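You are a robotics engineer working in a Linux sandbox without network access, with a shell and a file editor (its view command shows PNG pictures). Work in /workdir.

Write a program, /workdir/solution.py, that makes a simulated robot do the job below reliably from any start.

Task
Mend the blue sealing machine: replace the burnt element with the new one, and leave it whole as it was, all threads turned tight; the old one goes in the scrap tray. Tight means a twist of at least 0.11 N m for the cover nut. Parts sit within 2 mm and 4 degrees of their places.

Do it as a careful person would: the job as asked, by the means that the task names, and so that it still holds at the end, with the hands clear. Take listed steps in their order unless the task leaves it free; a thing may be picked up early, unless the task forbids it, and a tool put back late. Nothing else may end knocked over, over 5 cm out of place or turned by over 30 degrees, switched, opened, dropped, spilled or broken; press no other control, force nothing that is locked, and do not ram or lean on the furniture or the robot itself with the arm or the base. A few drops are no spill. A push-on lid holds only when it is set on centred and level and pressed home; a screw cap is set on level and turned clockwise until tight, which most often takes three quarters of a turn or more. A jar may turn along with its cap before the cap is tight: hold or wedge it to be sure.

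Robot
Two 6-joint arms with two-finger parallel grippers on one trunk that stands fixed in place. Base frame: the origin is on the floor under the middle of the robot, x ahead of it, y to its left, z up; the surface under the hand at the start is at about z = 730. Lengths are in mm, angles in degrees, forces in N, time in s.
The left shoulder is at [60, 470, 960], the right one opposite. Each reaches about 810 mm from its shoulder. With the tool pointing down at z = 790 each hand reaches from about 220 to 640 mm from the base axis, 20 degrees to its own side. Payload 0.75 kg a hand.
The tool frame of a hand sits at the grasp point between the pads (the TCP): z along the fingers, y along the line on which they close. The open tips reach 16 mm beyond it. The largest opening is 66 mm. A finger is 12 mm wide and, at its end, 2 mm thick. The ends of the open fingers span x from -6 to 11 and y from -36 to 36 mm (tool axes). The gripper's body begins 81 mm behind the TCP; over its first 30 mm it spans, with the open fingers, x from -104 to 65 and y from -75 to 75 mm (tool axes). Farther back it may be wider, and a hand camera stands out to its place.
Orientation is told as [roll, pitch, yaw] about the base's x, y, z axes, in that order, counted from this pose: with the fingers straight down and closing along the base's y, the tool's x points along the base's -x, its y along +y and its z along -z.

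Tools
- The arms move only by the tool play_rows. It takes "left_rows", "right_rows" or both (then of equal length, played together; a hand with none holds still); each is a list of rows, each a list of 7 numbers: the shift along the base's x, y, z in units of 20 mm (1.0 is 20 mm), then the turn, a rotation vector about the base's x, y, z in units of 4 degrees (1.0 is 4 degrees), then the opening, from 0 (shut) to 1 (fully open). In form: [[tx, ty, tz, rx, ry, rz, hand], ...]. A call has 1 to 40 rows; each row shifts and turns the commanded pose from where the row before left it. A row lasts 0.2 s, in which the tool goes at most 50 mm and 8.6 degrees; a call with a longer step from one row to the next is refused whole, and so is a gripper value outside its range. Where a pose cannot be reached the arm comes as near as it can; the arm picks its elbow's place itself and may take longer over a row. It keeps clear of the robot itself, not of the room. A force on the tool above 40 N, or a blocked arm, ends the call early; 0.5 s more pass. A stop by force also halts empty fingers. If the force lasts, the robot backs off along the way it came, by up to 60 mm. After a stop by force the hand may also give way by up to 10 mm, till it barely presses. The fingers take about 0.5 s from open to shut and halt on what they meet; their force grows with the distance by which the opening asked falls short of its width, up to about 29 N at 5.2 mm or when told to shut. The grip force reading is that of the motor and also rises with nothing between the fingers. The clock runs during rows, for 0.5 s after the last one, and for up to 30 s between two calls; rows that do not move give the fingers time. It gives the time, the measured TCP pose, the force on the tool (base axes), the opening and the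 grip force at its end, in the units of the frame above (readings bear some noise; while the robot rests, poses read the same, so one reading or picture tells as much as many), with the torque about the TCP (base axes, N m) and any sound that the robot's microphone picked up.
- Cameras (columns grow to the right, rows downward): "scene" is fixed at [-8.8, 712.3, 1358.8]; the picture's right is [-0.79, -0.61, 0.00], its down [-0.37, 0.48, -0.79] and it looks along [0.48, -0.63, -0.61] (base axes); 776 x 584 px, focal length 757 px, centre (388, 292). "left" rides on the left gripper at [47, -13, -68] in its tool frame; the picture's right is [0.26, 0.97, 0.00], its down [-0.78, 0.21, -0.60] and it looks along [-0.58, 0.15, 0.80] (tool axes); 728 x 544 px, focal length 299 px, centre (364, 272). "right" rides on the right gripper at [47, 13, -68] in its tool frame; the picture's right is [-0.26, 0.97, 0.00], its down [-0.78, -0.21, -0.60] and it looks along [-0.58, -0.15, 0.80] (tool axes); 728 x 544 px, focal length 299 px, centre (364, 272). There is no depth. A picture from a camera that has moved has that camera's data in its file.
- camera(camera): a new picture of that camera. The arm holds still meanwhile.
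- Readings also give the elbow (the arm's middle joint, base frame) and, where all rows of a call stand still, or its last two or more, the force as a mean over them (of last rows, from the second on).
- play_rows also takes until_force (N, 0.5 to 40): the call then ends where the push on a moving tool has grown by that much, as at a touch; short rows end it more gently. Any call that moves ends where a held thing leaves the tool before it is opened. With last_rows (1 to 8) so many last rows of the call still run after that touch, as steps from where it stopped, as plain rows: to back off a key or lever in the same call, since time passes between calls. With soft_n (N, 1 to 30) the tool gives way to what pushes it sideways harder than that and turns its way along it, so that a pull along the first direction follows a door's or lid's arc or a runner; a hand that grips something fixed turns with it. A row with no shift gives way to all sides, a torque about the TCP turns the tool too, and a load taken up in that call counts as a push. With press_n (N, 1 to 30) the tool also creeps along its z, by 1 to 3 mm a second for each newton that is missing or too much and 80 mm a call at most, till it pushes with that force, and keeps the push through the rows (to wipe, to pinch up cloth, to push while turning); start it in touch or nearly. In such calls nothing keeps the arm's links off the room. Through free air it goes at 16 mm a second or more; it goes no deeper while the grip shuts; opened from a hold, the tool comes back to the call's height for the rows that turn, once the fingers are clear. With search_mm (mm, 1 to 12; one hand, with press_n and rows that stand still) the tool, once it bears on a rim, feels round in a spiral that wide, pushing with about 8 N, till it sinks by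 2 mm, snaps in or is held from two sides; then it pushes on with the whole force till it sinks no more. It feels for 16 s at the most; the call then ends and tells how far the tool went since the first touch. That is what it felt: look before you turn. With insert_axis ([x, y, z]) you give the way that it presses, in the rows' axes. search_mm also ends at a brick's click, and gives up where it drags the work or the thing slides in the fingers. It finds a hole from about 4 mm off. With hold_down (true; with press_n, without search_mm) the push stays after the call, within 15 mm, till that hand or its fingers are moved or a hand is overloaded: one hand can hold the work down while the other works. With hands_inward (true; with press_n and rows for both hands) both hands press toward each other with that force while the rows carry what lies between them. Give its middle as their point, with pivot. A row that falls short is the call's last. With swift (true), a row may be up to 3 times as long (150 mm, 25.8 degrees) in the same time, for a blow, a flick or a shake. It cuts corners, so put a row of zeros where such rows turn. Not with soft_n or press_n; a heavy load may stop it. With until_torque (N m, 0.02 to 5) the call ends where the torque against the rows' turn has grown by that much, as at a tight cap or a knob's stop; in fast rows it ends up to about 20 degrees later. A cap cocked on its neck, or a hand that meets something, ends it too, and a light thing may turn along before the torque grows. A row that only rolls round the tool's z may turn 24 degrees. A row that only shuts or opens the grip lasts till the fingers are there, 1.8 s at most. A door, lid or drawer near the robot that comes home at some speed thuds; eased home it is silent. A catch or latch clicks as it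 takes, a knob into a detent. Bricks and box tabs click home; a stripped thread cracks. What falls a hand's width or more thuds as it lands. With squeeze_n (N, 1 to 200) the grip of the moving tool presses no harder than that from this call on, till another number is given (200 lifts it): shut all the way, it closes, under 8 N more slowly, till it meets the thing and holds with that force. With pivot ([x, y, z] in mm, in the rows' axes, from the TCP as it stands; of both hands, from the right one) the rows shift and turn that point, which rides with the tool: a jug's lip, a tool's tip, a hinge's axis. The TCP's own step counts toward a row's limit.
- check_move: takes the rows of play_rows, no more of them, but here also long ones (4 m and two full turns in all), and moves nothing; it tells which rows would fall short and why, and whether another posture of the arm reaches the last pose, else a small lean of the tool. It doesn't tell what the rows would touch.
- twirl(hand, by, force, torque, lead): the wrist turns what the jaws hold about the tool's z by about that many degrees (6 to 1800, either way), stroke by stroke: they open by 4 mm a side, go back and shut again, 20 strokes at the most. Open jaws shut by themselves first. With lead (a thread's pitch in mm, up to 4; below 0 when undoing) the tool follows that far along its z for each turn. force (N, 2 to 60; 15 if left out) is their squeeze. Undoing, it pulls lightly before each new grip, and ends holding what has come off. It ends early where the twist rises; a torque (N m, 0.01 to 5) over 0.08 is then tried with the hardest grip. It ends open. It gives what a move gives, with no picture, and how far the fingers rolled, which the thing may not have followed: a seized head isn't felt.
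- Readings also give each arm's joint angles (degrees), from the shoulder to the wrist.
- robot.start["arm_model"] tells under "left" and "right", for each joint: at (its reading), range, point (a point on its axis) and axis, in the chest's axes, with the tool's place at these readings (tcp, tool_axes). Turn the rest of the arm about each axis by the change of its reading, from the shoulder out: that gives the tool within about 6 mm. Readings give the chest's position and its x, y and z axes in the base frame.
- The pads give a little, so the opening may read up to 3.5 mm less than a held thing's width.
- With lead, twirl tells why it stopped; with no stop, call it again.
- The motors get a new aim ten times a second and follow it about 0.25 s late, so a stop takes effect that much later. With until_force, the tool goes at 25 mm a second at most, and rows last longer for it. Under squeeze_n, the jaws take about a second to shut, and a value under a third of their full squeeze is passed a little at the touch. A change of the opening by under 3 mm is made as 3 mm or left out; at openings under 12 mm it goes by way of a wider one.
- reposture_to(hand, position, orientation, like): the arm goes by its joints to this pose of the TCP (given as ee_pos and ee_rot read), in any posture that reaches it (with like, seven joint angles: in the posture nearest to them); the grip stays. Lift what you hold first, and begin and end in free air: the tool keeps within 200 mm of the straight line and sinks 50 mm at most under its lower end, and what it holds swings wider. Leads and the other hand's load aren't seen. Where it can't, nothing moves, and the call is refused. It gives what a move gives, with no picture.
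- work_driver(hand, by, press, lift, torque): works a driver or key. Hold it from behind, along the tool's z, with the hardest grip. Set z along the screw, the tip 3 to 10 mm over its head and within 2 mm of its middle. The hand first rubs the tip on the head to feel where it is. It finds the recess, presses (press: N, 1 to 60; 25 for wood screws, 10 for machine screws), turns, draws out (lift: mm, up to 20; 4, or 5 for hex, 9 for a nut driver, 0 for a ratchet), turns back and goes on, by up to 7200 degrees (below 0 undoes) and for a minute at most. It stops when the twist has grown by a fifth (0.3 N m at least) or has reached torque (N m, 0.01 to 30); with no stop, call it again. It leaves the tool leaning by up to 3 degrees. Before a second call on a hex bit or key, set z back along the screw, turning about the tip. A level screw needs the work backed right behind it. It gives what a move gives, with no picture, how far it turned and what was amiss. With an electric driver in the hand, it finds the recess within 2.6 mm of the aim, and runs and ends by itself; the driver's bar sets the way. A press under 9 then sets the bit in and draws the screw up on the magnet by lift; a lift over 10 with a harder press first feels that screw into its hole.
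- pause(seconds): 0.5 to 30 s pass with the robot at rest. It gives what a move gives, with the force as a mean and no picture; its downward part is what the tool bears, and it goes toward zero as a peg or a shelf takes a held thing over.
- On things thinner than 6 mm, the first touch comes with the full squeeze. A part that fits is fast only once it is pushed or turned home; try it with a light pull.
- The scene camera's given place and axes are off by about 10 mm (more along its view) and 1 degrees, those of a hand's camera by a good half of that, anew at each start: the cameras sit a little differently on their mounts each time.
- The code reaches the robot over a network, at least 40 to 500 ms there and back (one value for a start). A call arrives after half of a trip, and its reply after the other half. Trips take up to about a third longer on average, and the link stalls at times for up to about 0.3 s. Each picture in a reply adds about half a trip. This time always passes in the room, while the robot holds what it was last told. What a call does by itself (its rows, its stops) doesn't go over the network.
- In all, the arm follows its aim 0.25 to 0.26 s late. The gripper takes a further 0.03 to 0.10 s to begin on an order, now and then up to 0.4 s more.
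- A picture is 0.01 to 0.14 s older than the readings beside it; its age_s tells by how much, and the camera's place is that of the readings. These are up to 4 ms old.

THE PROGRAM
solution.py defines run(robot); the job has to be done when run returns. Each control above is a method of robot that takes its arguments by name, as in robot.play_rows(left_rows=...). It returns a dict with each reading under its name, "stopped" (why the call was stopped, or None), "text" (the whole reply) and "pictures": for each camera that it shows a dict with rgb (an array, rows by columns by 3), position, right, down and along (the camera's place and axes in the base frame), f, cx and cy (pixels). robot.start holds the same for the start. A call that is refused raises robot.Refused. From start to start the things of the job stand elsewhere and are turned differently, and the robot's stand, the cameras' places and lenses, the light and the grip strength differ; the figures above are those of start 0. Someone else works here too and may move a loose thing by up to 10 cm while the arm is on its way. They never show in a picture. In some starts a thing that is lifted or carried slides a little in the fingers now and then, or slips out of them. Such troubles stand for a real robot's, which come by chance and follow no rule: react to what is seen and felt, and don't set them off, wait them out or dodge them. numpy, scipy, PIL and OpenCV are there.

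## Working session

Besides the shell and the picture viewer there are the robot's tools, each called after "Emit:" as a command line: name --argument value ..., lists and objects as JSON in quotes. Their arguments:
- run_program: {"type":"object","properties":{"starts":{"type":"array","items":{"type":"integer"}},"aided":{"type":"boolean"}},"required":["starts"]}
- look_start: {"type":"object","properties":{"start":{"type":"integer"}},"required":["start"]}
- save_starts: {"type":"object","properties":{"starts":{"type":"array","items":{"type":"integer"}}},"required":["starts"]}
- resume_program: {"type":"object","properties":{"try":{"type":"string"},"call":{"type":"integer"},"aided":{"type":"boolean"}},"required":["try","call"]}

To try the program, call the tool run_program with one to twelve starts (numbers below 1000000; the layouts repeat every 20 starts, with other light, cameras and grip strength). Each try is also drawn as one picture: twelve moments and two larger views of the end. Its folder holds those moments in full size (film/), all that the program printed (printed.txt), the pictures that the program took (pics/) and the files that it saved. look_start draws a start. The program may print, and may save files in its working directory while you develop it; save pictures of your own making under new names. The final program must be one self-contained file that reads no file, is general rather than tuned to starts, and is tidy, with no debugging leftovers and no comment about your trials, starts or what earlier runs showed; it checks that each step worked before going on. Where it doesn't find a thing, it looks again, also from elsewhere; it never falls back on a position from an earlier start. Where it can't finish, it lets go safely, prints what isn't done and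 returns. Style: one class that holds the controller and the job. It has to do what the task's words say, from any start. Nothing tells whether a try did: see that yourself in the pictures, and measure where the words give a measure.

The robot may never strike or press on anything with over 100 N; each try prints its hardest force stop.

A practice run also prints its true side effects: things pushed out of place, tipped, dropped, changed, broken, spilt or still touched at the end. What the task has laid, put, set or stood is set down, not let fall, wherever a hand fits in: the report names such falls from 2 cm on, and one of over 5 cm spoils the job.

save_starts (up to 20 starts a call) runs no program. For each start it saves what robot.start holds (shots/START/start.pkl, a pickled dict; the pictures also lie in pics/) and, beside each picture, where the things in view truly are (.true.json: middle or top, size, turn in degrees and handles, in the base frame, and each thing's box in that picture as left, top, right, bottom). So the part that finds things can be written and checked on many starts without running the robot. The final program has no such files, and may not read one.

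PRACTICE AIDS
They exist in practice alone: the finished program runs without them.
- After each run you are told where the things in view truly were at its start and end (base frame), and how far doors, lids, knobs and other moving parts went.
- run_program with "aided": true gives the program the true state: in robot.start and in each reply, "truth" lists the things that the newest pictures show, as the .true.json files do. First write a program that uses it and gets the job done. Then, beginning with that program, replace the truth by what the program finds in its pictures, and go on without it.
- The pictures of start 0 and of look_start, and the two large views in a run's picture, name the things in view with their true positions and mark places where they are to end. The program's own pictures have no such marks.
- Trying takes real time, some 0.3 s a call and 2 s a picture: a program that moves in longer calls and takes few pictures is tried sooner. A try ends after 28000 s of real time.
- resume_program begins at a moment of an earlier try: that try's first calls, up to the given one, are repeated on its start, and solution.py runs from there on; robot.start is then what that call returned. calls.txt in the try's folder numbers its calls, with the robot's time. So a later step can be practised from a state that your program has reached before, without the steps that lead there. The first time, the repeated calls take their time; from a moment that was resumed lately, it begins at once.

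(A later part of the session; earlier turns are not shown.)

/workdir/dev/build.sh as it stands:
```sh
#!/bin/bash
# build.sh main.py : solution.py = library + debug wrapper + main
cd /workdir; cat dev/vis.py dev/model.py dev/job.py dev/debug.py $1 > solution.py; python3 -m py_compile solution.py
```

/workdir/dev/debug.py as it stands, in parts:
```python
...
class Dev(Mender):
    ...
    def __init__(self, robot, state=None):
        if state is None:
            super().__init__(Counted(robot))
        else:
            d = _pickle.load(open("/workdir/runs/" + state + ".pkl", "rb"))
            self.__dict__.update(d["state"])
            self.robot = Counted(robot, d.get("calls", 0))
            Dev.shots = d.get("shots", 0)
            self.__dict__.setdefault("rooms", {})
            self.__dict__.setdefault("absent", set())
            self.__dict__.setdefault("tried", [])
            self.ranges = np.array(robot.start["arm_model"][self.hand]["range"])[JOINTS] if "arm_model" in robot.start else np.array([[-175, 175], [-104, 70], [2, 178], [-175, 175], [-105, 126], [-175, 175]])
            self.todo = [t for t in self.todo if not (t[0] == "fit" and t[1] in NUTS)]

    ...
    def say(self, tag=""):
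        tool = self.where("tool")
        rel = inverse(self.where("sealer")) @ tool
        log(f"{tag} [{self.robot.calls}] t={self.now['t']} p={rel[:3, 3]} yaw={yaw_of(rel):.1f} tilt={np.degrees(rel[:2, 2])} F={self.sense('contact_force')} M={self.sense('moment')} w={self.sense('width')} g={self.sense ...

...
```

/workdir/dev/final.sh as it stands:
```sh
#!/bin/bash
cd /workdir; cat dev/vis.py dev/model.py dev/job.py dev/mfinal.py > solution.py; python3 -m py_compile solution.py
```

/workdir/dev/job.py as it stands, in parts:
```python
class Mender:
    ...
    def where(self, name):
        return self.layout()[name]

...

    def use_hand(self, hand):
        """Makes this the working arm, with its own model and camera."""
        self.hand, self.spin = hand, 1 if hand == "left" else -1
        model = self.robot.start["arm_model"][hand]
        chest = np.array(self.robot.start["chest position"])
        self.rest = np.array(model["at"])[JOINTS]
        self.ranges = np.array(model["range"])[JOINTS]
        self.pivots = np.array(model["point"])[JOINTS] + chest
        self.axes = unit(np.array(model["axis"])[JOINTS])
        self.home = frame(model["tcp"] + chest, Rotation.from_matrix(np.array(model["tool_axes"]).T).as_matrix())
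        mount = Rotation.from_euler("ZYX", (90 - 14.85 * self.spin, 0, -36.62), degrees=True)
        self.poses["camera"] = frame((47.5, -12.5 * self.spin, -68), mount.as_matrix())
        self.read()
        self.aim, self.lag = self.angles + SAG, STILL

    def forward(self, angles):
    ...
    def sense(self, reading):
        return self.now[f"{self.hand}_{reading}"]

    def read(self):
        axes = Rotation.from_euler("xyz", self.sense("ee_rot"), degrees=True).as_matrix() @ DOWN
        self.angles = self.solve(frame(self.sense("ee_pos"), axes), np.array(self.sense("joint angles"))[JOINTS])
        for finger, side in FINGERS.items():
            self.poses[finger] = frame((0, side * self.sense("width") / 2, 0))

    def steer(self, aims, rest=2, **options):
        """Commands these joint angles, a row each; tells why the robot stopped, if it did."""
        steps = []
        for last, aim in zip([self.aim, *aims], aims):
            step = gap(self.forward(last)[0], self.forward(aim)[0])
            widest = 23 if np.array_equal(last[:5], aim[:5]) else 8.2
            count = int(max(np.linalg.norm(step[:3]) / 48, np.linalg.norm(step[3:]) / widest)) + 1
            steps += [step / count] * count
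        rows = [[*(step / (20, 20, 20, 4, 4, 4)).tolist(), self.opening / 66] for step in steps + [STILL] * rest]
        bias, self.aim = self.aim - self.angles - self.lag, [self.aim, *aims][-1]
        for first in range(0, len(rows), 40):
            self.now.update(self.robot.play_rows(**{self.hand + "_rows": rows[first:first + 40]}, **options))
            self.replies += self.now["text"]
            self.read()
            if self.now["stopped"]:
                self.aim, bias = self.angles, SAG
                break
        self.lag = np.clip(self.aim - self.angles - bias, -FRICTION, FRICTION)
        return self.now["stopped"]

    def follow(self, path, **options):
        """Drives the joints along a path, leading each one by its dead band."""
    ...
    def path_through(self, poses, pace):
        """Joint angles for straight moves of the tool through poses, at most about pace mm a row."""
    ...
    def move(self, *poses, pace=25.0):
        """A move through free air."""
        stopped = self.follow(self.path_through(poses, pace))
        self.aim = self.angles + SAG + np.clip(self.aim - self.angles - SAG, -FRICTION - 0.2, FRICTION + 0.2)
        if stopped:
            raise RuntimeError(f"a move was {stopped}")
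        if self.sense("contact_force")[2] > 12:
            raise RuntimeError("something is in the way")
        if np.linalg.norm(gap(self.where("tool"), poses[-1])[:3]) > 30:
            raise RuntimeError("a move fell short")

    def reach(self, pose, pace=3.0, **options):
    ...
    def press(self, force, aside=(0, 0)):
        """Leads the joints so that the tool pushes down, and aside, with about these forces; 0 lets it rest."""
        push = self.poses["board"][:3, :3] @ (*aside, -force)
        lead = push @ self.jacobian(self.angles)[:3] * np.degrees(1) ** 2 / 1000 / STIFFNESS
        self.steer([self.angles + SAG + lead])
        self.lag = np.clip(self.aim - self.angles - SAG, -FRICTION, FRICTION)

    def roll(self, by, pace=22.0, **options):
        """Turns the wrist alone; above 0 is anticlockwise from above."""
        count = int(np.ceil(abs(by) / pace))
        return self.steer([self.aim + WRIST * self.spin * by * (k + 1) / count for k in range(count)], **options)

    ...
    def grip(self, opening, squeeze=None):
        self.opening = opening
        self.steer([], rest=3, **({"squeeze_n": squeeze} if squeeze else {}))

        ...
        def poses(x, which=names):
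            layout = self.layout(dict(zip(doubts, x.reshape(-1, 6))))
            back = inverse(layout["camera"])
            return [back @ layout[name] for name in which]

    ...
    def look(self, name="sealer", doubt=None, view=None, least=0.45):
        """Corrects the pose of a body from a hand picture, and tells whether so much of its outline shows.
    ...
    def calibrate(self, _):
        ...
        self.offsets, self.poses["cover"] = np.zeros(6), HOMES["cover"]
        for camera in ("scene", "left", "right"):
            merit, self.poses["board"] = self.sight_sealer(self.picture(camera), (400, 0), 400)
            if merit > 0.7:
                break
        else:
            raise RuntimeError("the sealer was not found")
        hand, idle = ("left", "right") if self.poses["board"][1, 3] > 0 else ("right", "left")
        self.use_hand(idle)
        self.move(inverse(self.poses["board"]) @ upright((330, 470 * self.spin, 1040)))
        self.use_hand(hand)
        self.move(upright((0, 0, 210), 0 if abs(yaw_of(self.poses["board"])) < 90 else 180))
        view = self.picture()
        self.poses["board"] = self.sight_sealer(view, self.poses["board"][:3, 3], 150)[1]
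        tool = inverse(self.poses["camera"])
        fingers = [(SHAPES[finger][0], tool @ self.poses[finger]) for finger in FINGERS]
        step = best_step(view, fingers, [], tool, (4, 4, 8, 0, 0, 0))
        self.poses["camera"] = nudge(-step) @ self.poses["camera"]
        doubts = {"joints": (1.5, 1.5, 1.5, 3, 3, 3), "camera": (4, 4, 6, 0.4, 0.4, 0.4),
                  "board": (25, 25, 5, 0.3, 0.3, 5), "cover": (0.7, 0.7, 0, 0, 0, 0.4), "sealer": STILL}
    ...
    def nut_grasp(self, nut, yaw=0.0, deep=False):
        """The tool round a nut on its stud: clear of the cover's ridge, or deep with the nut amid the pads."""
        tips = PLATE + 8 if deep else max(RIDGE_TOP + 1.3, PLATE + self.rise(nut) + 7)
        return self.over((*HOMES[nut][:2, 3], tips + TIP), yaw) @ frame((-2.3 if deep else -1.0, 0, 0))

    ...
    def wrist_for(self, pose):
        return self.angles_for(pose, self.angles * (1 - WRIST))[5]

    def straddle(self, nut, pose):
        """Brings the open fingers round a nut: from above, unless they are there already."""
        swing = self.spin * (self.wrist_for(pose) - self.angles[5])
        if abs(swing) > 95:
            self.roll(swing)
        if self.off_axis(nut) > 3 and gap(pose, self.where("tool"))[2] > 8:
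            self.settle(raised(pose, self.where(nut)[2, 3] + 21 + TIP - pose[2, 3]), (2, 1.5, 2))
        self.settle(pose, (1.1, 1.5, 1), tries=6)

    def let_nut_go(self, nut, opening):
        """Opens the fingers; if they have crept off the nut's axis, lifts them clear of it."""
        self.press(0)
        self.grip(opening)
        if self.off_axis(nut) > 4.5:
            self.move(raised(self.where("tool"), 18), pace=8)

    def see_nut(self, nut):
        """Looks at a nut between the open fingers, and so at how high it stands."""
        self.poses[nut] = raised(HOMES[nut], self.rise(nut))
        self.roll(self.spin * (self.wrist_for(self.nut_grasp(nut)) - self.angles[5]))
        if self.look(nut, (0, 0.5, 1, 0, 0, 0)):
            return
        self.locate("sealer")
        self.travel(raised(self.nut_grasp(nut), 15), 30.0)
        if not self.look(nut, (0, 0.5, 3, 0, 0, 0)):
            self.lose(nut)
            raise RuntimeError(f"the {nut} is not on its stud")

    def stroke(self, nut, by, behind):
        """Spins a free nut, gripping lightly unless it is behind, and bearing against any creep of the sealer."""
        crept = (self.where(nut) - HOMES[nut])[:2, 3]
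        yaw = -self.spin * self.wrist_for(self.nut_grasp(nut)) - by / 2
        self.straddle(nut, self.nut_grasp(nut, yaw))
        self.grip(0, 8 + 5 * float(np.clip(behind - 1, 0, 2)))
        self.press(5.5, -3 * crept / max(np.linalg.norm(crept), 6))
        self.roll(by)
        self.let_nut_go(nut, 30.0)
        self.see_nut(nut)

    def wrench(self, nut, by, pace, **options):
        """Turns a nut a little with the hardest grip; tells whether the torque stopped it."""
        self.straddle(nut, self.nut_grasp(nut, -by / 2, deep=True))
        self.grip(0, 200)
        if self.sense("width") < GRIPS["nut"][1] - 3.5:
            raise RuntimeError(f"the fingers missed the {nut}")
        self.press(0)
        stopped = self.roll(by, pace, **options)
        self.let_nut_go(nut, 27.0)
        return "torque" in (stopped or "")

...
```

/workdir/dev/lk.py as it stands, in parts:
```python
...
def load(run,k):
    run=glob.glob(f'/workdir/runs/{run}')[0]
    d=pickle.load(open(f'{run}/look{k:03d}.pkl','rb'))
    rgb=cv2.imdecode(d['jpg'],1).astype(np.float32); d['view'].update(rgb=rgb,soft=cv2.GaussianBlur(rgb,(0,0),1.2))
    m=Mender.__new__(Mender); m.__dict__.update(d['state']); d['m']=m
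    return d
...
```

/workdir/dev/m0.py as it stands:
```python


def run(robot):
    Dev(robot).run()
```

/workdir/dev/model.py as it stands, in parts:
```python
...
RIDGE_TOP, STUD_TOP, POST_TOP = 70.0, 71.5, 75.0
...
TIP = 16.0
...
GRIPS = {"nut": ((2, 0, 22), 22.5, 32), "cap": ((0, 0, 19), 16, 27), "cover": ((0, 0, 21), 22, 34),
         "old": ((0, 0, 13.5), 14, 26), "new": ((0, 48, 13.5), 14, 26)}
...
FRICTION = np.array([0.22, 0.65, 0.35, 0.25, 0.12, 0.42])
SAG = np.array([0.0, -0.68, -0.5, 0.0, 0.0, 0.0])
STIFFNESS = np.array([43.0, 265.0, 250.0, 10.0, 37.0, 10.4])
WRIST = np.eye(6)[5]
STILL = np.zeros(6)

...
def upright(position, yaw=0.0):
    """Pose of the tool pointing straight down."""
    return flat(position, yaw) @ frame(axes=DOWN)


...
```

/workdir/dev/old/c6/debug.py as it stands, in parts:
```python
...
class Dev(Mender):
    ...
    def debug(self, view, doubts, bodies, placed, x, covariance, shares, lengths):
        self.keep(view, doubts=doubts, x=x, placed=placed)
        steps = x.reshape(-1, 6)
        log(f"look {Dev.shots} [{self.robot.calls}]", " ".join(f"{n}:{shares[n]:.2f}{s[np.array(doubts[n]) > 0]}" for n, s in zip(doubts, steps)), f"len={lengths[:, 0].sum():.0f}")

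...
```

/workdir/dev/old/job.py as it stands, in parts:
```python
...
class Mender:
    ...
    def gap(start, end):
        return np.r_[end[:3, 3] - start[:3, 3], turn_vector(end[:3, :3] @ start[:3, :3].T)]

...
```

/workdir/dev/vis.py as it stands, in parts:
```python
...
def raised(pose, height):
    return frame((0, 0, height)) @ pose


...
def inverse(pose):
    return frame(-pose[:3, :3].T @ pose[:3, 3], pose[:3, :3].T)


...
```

```bash
cd /workdir; python3 - <<'E'
p='dev/job.py'
s=open(p).read()
s=s.replace('''        self.aim, self.lag = self.angles + SAG, STILL
''','''        self.aim, self.sag, self.lag = self.angles + SAG, SAG, STILL
''')
s=s.replace('''                self.aim, bias = self.angles, SAG
''','''                self.aim, bias = self.angles, self.sag
''')
s=s.replace('''        """A move through free air."""
        stopped = self.follow(self.path_through(poses, pace))
        self.aim = self.angles + SAG + np.clip(self.aim - self.angles - SAG, -FRICTION - 0.2, FRICTION + 0.2)
        if stopped:
            raise RuntimeError(f"a move was {stopped}")
        if self.sense("contact_force")[2] > 12:
            raise RuntimeError("something is in the way")
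        if np.linalg.norm(gap(self.where("tool"), poses[-1])[:3]) > 30:
            raise RuntimeError("a move fell short")
''','''        """A move through free air; where it ends tells how the joints sag in that posture."""
        stopped = self.follow(self.path_through(poses, pace))
        if stopped:
            raise RuntimeError(f"a move was {stopped}")
        self.check_free()
        if np.linalg.norm(gap(self.where("tool"), poses[-1])[:3]) > 30:
            self.aim, self.lag = self.angles + self.sag, STILL
            raise RuntimeError("a move fell short")
        lead = self.aim - self.angles
        self.sag = np.clip(self.sag, lead - FRICTION - 0.2, lead + FRICTION + 0.2)

    def check_free(self):
        force = self.sense("contact_force")
        if force[2] > 12 or np.linalg.norm(force) > 24 or np.linalg.norm(self.sense("moment")) > 0.9:
            raise RuntimeError("something is in the way")
''')
s=s.replace('''        self.steer([self.angles + SAG + lead])
        self.lag = np.clip(self.aim - self.angles - SAG, -FRICTION, FRICTION)
''','''        self.steer([self.angles + self.sag + lead])
        self.lag = np.clip(self.aim - self.angles - self.sag, -FRICTION, FRICTION)
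''')
open(p,'w').write(s)
p='dev/debug.py'
s=open(p).read()
s=s.replace('''lag={self.aim - self.angles - SAG}")''','''lag={self.aim - self.angles - SAG} sag={self.sag - SAG} q={self.angles.round().astype(int)}")''')
s=s.replace('''            self.__dict__.setdefault("rooms", {})
''','''            self.__dict__.setdefault("rooms", {})
            self.__dict__.setdefault("sag", SAG)
''')
open(p,'w').write(s)
E
grep -n "SAG" dev/job.py; python3 - <<'E'
import pickle,glob,numpy as np
for f in sorted(glob.glob('/workdir/shots/*/start.pkl'),key=lambda f:int(f.split('/')[-2])):
    d=pickle.load(open(f,'rb'))
    print(f.split('/')[-2],*[(h,np.round(d[h+'_ee_pos']).tolist(),d[h+'_ee_rot'],np.round(d[h+'_joint angles']).astype(int).tolist()) for h in ('left','right')])
E
```

```text
117:        self.aim, self.sag, self.lag = self.angles + SAG, SAG, STILL
0 ('left', [322.0, 408.0, 1093.0], [0.3, 0.9, -0.1], [13, -16, 0, 101, 0, 96, 13]) ('right', [395.0, -469.0, 1034.0], [-0.1, 1.1, 0.2], [0, -4, 0, 99, 0, 86, 0])
1 ('left', [320.0, 455.0, 1079.0], [0.2, 1.0, 0.0], [3, -18, 0, 105, 0, 94, 3]) ('right', [395.0, -471.0, 1034.0], [0.0, 1.1, -0.1], [0, -4, 0, 99, 0, 86, 0])
2 ('left', [339.0, 402.0, 1065.0], [0.3, 1.0, 0.0], [14, -13, 0, 103, 0, 91, 14]) ('right', [285.0, 33.0, 971.0], [-1.3, 0.6, 0.4], [66, 47, 0, 34, 0, 101, 66])
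3 ('left', [317.0, 480.0, 1014.0], [0.0, 0.8, 0.0], [-2, -18, 0, 118, 0, 81, -2]) ('right', [285.0, 24.0, 971.0], [-1.2, 0.7, 0.5], [65, 43, 0, 40, 0, 98, 65])
4 ('left', [411.0, 420.0, 1090.0], [0.2, 1.2, -0.1], [8, 0, 0, 84, 0, 97, 8]) ('right', [286.0, 18.0, 971.0], [-1.3, 0.6, 0.5], [65, 42, 0, 43, 0, 96, 65])
5 ('left', [379.0, 396.0, 1097.0], [0.3, 1.1, 0.0], [13, -5, 0, 89, 0, 97, 13]) ('right', [395.0, -469.0, 1034.0], [0.0, 1.1, 0.0], [0, -4, 0, 99, 0, 86, 0])
6 ('left', [346.0, 416.0, 1070.0], [0.2, 1.0, -0.1], [11, -12, 0, 102, 0, 92, 10]) ('right', [350.0, -1.0, 970.0], [-1.2, 0.8, 0.5], [58, 48, 0, 32, 0, 102, 58])
7 ('left', [354.0, -10.0, 960.0], [1.8, 1.1, -0.3], [59, 55, 0, 20, 0, 107, 58]) ('right', [322.0, -351.0, 1055.0], [-0.4, 0.9, 0.1], [24, -13, 0, 105, 0, 89, 24])
8 ('left', [351.0, 28.0, 971.0], [1.1, 0.8, -0.3], [57, 39, 0, 49, 0, 94, 56]) ('right', [339.0, -310.0, 1035.0], [-0.6, 0.9, 0.2], [30, -6, 0, 102, 0, 85, 30])
9 ('left', [303.0, 417.0, 1097.0], [0.3, 0.9, 0.0], [12, -20, 0, 103, 0, 98, 12]) ('right', [350.0, 8.0, 971.0], [-1.2, 0.8, 0.6], [59, 52, 0, 24, 0, 105, 58])
10 ('left', [287.0, -15.0, 971.0], [1.2, 0.6, -0.4], [65, 41, 0, 45, 0, 96, 64]) ('right', [418.0, -416.0, 1016.0], [-0.2, 1.2, 0.0], [9, 2, 0, 96, 0, 83, 9])
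11 ('left', [363.0, 392.0, 1011.0], [0.4, 1.0, -0.1], [14, -7, 0, 108, 0, 81, 14]) ('right', [394.0, -470.0, 1034.0], [0.0, 1.2, 0.3], [0, -4, 0, 99, 0, 86, 0])
12 ('left', [330.0, 415.0, 1070.0], [0.2, 0.9, -0.1], [12, -15, 0, 104, 0, 92, 11]) ('right', [410.0, -558.0, 958.0], [0.3, 1.5, -0.1], [-14, 4, 0, 104, 0, 73, -14])
13 ('left', [350.0, 443.0, 1062.0], [0.0, 0.9, 0.0], [5, -12, 0, 103, 0, 90, 5]) ('right', [286.0, 24.0, 971.0], [-1.2, 0.6, 0.6], [65, 43, 0, 40, 0, 98, 65])
14 ('left', [289.0, 390.0, 1037.0], [0.3, 0.9, -0.1], [19, -21, 0, 116, 0, 86, 19]) ('right', [283.0, 46.0, 971.0], [-1.2, 0.6, 0.5], [67, 54, 0, 19, 0, 108, 66])
15 ('left', [362.0, 412.0, 1017.0], [0.1, 1.0, 0.0], [11, -8, 0, 108, 0, 82, 11]) ('right', [351.0, 8.0, 971.0], [-1.1, 0.8, 0.5], [59, 52, 0, 24, 0, 105, 58])
16 ('left', [364.0, 385.0, 995.0], [0.3, 1.1, 0.1], [16, -6, 0, 110, 0, 78, 16]) ('right', [287.0, 8.0, 1036.0], [-1.3, 0.6, 0.5], [65, 45, 0, 25, 0, 112, 64])
17 ('left', [308.0, 469.0, 1014.0], [0.1, 1.0, 0.0], [0, -20, 0, 119, 0, 82, 0]) ('right', [285.0, 26.0, 970.0], [-1.3, 0.7, 0.5], [66, 44, 0, 39, 0, 99, 65])
18 ('left', [351.0, 22.0, 971.0], [1.3, 0.8, -0.3], [57, 41, 0, 45, 0, 96, 57]) ('right', [385.0, -436.0, 1005.0], [-0.2, 1.1, 0.0], [6, -4, 0, 106, 0, 80, 6])
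19 ('left', [288.0, 28.0, 1052.0], [1.2, 0.7, -0.3], [63, 32, 0, 44, 0, 105, 62]) ('right', [377.0, -410.0, 1044.0], [-0.2, 1.0, 0.1], [11, -6, 0, 100, 0, 87, 11])
314 ('left', [334.0, 460.0, 1020.0], [0.0, 1.0, 0.0], [2, -15, 0, 113, 0, 82, 2]) ('right', [283.0, 46.0, 971.0], [-1.2, 0.6, 0.5], [67, 54, 0, 19, 0, 108, 66])
394 ('left', [390.0, 438.0, 1044.0], [0.1, 1.2, 0.0], [6, -4, 0, 98, 0, 87, 6]) ('right', [395.0, -471.0, 1034.0], [0.0, 1.1, 0.2], [0, -4, 0, 99, 0, 86, 0])
414 ('left', [306.0, 354.0, 1034.0], [0.5, 1.0, -0.1], [25, -15, 0, 111, 0, 85, 25]) ('right', [282.0, 49.0, 958.0], [-2.0, 1.0, 0.5], [67, 61, 0, 9, 0, 113, 66])
434 ('left', [250.0, 369.0, 1084.0], [0.5, 0.9, 0.0], [28, -26, 0, 111, 0, 97, 28]) ('right', [284.0, 36.0, 971.0], [-1.2, 0.6, 0.5], [66, 48, 0, 31, 0, 102, 66])
```

```bash
cd /workdir; python3 - <<'E'
p='dev/job.py'
s=open(p).read()
def rep(a,b):
    global s
    assert s.count(a)==1,a
    s=s.replace(a,b)
rep('''        self.use_hand(idle)
        self.move(inverse(self.poses["board"]) @ upright((330, 470 * self.spin, 1040)))
        self.use_hand(hand)
''','''        self.stand_aside(idle)
        if self.now[f"{hand}_joint angles"][3] < STRETCHED:
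            self.stand_aside(hand)
        self.use_hand(hand)
''')
rep('''    def use_hand(self, hand):
''','''    def stand_aside(self, hand):
        """Folds an arm up on its own side, by its joints, which also frees it from a stretched posture."""
        position = [330, 470 if hand == "left" else -470, 1040]
        self.now.update(self.robot.reposture_to(hand=hand, position=position, orientation=[0, 0, 0], like=FOLDED))

    def use_hand(self, hand):
''')
rep('''    def straddle(self, nut, pose):
        """Brings the open fingers round a nut: from above, unless they are there already."""
        swing = self.spin * (self.wrist_for(pose) - self.angles[5])
        if abs(swing) > 95:
            self.roll(swing)
''','''    def roll_round(self, nut, pose):
        """Rolls the open fingers round a nut to the turn of a pose, their tips lifted over the cover's ridge."""
        sunk = RIDGE_TOP + TIP - self.where("tool")[2, 3]
        if sunk > 0.5:
            self.move(raised(self.where("tool"), sunk + 1.3), pace=8)
        self.roll(self.spin * (self.wrist_for(pose) - self.angles[5]))
        self.check_free()

    def straddle(self, nut, pose):
        """Brings the open fingers round a nut: from above, unless they are there already."""
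        if abs(self.wrist_for(pose) - self.angles[5]) > 95:
            self.roll_round(nut, pose)
''')
rep('''    def let_nut_go(self, nut, opening):
''','''    def clasp(self, nut, pose, squeeze):
        self.straddle(nut, pose)
        self.grip(0, squeeze)
        if self.sense("width") < GRIPS["nut"][1] - 3.5:
            raise RuntimeError(f"the fingers missed the {nut}")

    def let_nut_go(self, nut, opening):
''')
rep('''        self.roll(self.spin * (self.wrist_for(self.nut_grasp(nut)) - self.angles[5]))
        if self.look(nut, (0, 0.5, 1, 0, 0, 0)):
''','''        self.roll_round(nut, self.nut_grasp(nut))
        if self.look(nut, (0, 0.5, 1, 0, 0, 0)):
''')
rep('''        self.straddle(nut, self.nut_grasp(nut, yaw))
        self.grip(0, 8 + 5 * float(np.clip(behind - 1, 0, 2)))
''','''        self.clasp(nut, self.nut_grasp(nut, yaw), 8 + 5 * float(np.clip(behind - 1, 0, 2)))
''')
rep('''        self.straddle(nut, self.nut_grasp(nut, -by / 2, deep=True))
        self.grip(0, 200)
        if self.sense("width") < GRIPS["nut"][1] - 3.5:
            raise RuntimeError(f"the fingers missed the {nut}")
''','''        self.clasp(nut, self.nut_grasp(nut, -by / 2, deep=True), 200)
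''')
open(p,'w').write(s)
p='dev/model.py'
s=open(p).read()
rep('''WRIST = np.eye(6)[5]
''','''FOLDED, STRETCHED = [0, -15, 0, 108, 0, 87, 0], 40  # readings of an arm that stands aside, and of a stretched elbow
WRIST = np.eye(6)[5]
''')
open(p,'w').write(s)
E
bash dev/build.sh dev/m0.py
```

```text
(no output)
```

Emit:
run_program --starts '[414,430]'

```text
start 414: the program ran to its end; ended at 1433 s after 730 calls; force stops 0; side effects: none; picture: runs/073_start414/film.png
truly, at the start (base frame, mm): new element middle [265.0, 300.0, 756.0], turned -90.0 degrees; non-stick cover middle [380.0, 190.0, 803.0], turned -90.0 degrees; terminal cap middle [380.0, 278.0, 815.0], turned -90.0 degrees; terminal cap middle [380.0, 102.0, 815.0], turned -90.0 degrees; cover nut middle [352.0, 232.0, 807.0], turned -90.0 degrees; cover nut middle [408.0, 148.0, 807.0], turned -90.0 degrees; burnt element middle [380.0, 190.0, 805.0], turned -90.0 degrees; scrap tray top [260.0, 20.0, 744.0], turned -90.0 degrees; sealing machine arm middle [380.0, -63.0, 843.0], turned to 178.0 degrees (shut 0.0, open 178.0); scrap tray middle [260.0, 20.0, 751.0], turned -90.0 degrees; blue sealing machine middle [376.0, 190.0, 794.0], turned -90.0 degrees; sealer repair work board middle [305.0, 170.0, 742.0], turned -90.0 degrees; sealer repair leaflet middle [600.0, 150.0, 863.0], turned -90.0 degrees
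truly, at the end (base frame, mm): new element middle [376.0, 192.0, 805.0], turned -89.0 degrees; non-stick cover middle [376.0, 193.0, 803.0], turned -89.0 degrees; terminal cap middle [375.0, 280.0, 815.0], turned -76.0 degrees; terminal cap middle [379.0, 104.0, 815.0], turned -61.0 degrees; cover nut middle [348.0, 233.0, 807.0], turned 116.0 degrees; cover nut middle [406.0, 151.0, 807.0], turned 71.0 degrees; burnt element middle [260.0, 20.0, 746.0], turned -90.0 degrees; scrap tray top [260.0, 20.0, 744.0], turned -90.0 degrees; blue sealing machine middle [372.0, 192.0, 794.0], turned -89.0 degrees; sealer repair work board middle [305.0, 170.0, 742.0], turned -90.0 degrees; sealing machine arm middle [382.0, -60.0, 843.0], turned to 178.0 degrees (shut 0.0, open 178.0); sealer repair leaflet middle [600.0, 150.0, 863.0], turned -90.0 degrees; scrap tray middle [260.0, 20.0, 751.0], turned -90.0 degrees
truly, parts that move: sealing machine arm turns from 0 (shut) to 178 (open) degrees: 178 at the start, 178 to 178 on the way, 178 at the end; kitchen scale tare button slides from 0 (shut) to 2 (open) mm: -0 at the start, -0 to -0 on the way, -0 at the end
The sealer is mended.

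start 430: the program ran to its end; ended at 2236 s after 945 calls; force stops 0; side effects: seal body was pushed out of place; picture: runs/073_start430/film.png
truly, at the start (base frame, mm): new element middle [315.0, -50.0, 756.0], turned -90.0 degrees; non-stick cover middle [430.0, -160.0, 803.0], turned -90.0 degrees; terminal cap middle [430.0, -72.0, 815.0], turned -90.0 degrees; terminal cap middle [430.0, -248.0, 815.0], turned -90.0 degrees; cover nut middle [402.0, -118.0, 807.0], turned -90.0 degrees; cover nut middle [458.0, -202.0, 807.0], turned -90.0 degrees; burnt element middle [430.0, -160.0, 805.0], turned -90.0 degrees; scrap tray top [310.0, -330.0, 744.0], turned -90.0 degrees; sealing machine arm middle [430.0, -412.0, 843.0], turned to 178.0 degrees (shut 0.0, open 178.0); blue sealing machine middle [426.0, -160.0, 794.0], turned -90.0 degrees; scrap tray middle [310.0, -330.0, 751.0], turned -90.0 degrees; sealer repair work board middle [355.0, -180.0, 742.0], turned -90.0 degrees; sealer repair leaflet middle [695.0, -189.0, 863.0], turned -98.0 degrees
truly, at the end (base frame, mm): new element middle [498.0, -175.0, 804.0], turned -153.0 degrees; non-stick cover middle [499.0, -175.0, 802.0], turned -154.0 degrees; terminal cap middle [577.0, -135.0, 812.0], turned -141.0 degrees; terminal cap middle [420.0, -215.0, 815.0], turned -153.0 degrees; cover nut middle [523.0, -131.0, 806.0], turned 28.0 degrees; cover nut middle [474.0, -219.0, 809.0], turned 71.0 degrees; burnt element middle [314.0, -329.0, 746.0], turned -90.0 degrees; blue sealing machine middle [496.0, -171.0, 793.0], turned -153.0 degrees; sealing machine arm middle [275.0, -291.0, 845.0], turned to 178.0 degrees (shut 0.0, open 178.0); sealer repair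 leaflet middle [722.0, -203.0, 863.0], turned -100.0 degrees; scrap tray middle [310.0, -330.0, 751.0], turned -90.0 degrees; sealer repair work board middle [355.0, -180.0, 742.0], turned -90.0 degrees; kitchen scale tare button middle [514.0, 445.0, 779.0], slid to -0.0 (shut 0.0, open 2.0); marker pen middle [510.0, 630.0, 769.0], turned -172.0 degrees; kitchen scale middle [600.0, 500.0, 769.0], turned -90.0 degrees
truly, parts that move: sealing machine arm turns from 0 (shut) to 178 (open) degrees: 178 at the start, 177.7 to 178 on the way, 178 at the end; kitchen scale tare button slides from 0 (shut) to 2 (open) mm: -0 at the start, -0 to -0 on the way, -0 at the end
mishap t=579 call 271 park cover a move was stopped in row 4 (right hand): the held thing left the tool; the commanded pose
mishap t=620 call 290 park cover a move was stopped in row 7 (right hand): the held thing left the tool; the commanded pose
mishap t=1691 call 781 tighten nut 2 the sealer was not found
mishap t=1788 call 811 tighten nut 2 the sealer was not found
mishap t=1901 call 845 tighten nut 2 the sealer was not found
mishap t=1998 call 875 tighten nut 2 the sealer was not found
mishap t=2111 call 909 tighten nut 2 the sealer was not found
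mishap t=2231 call 943 tighten nut 2 the sealer was not found
Stopped because the sealer was not found. Not done: tighten nut 2; inspect sealer
```

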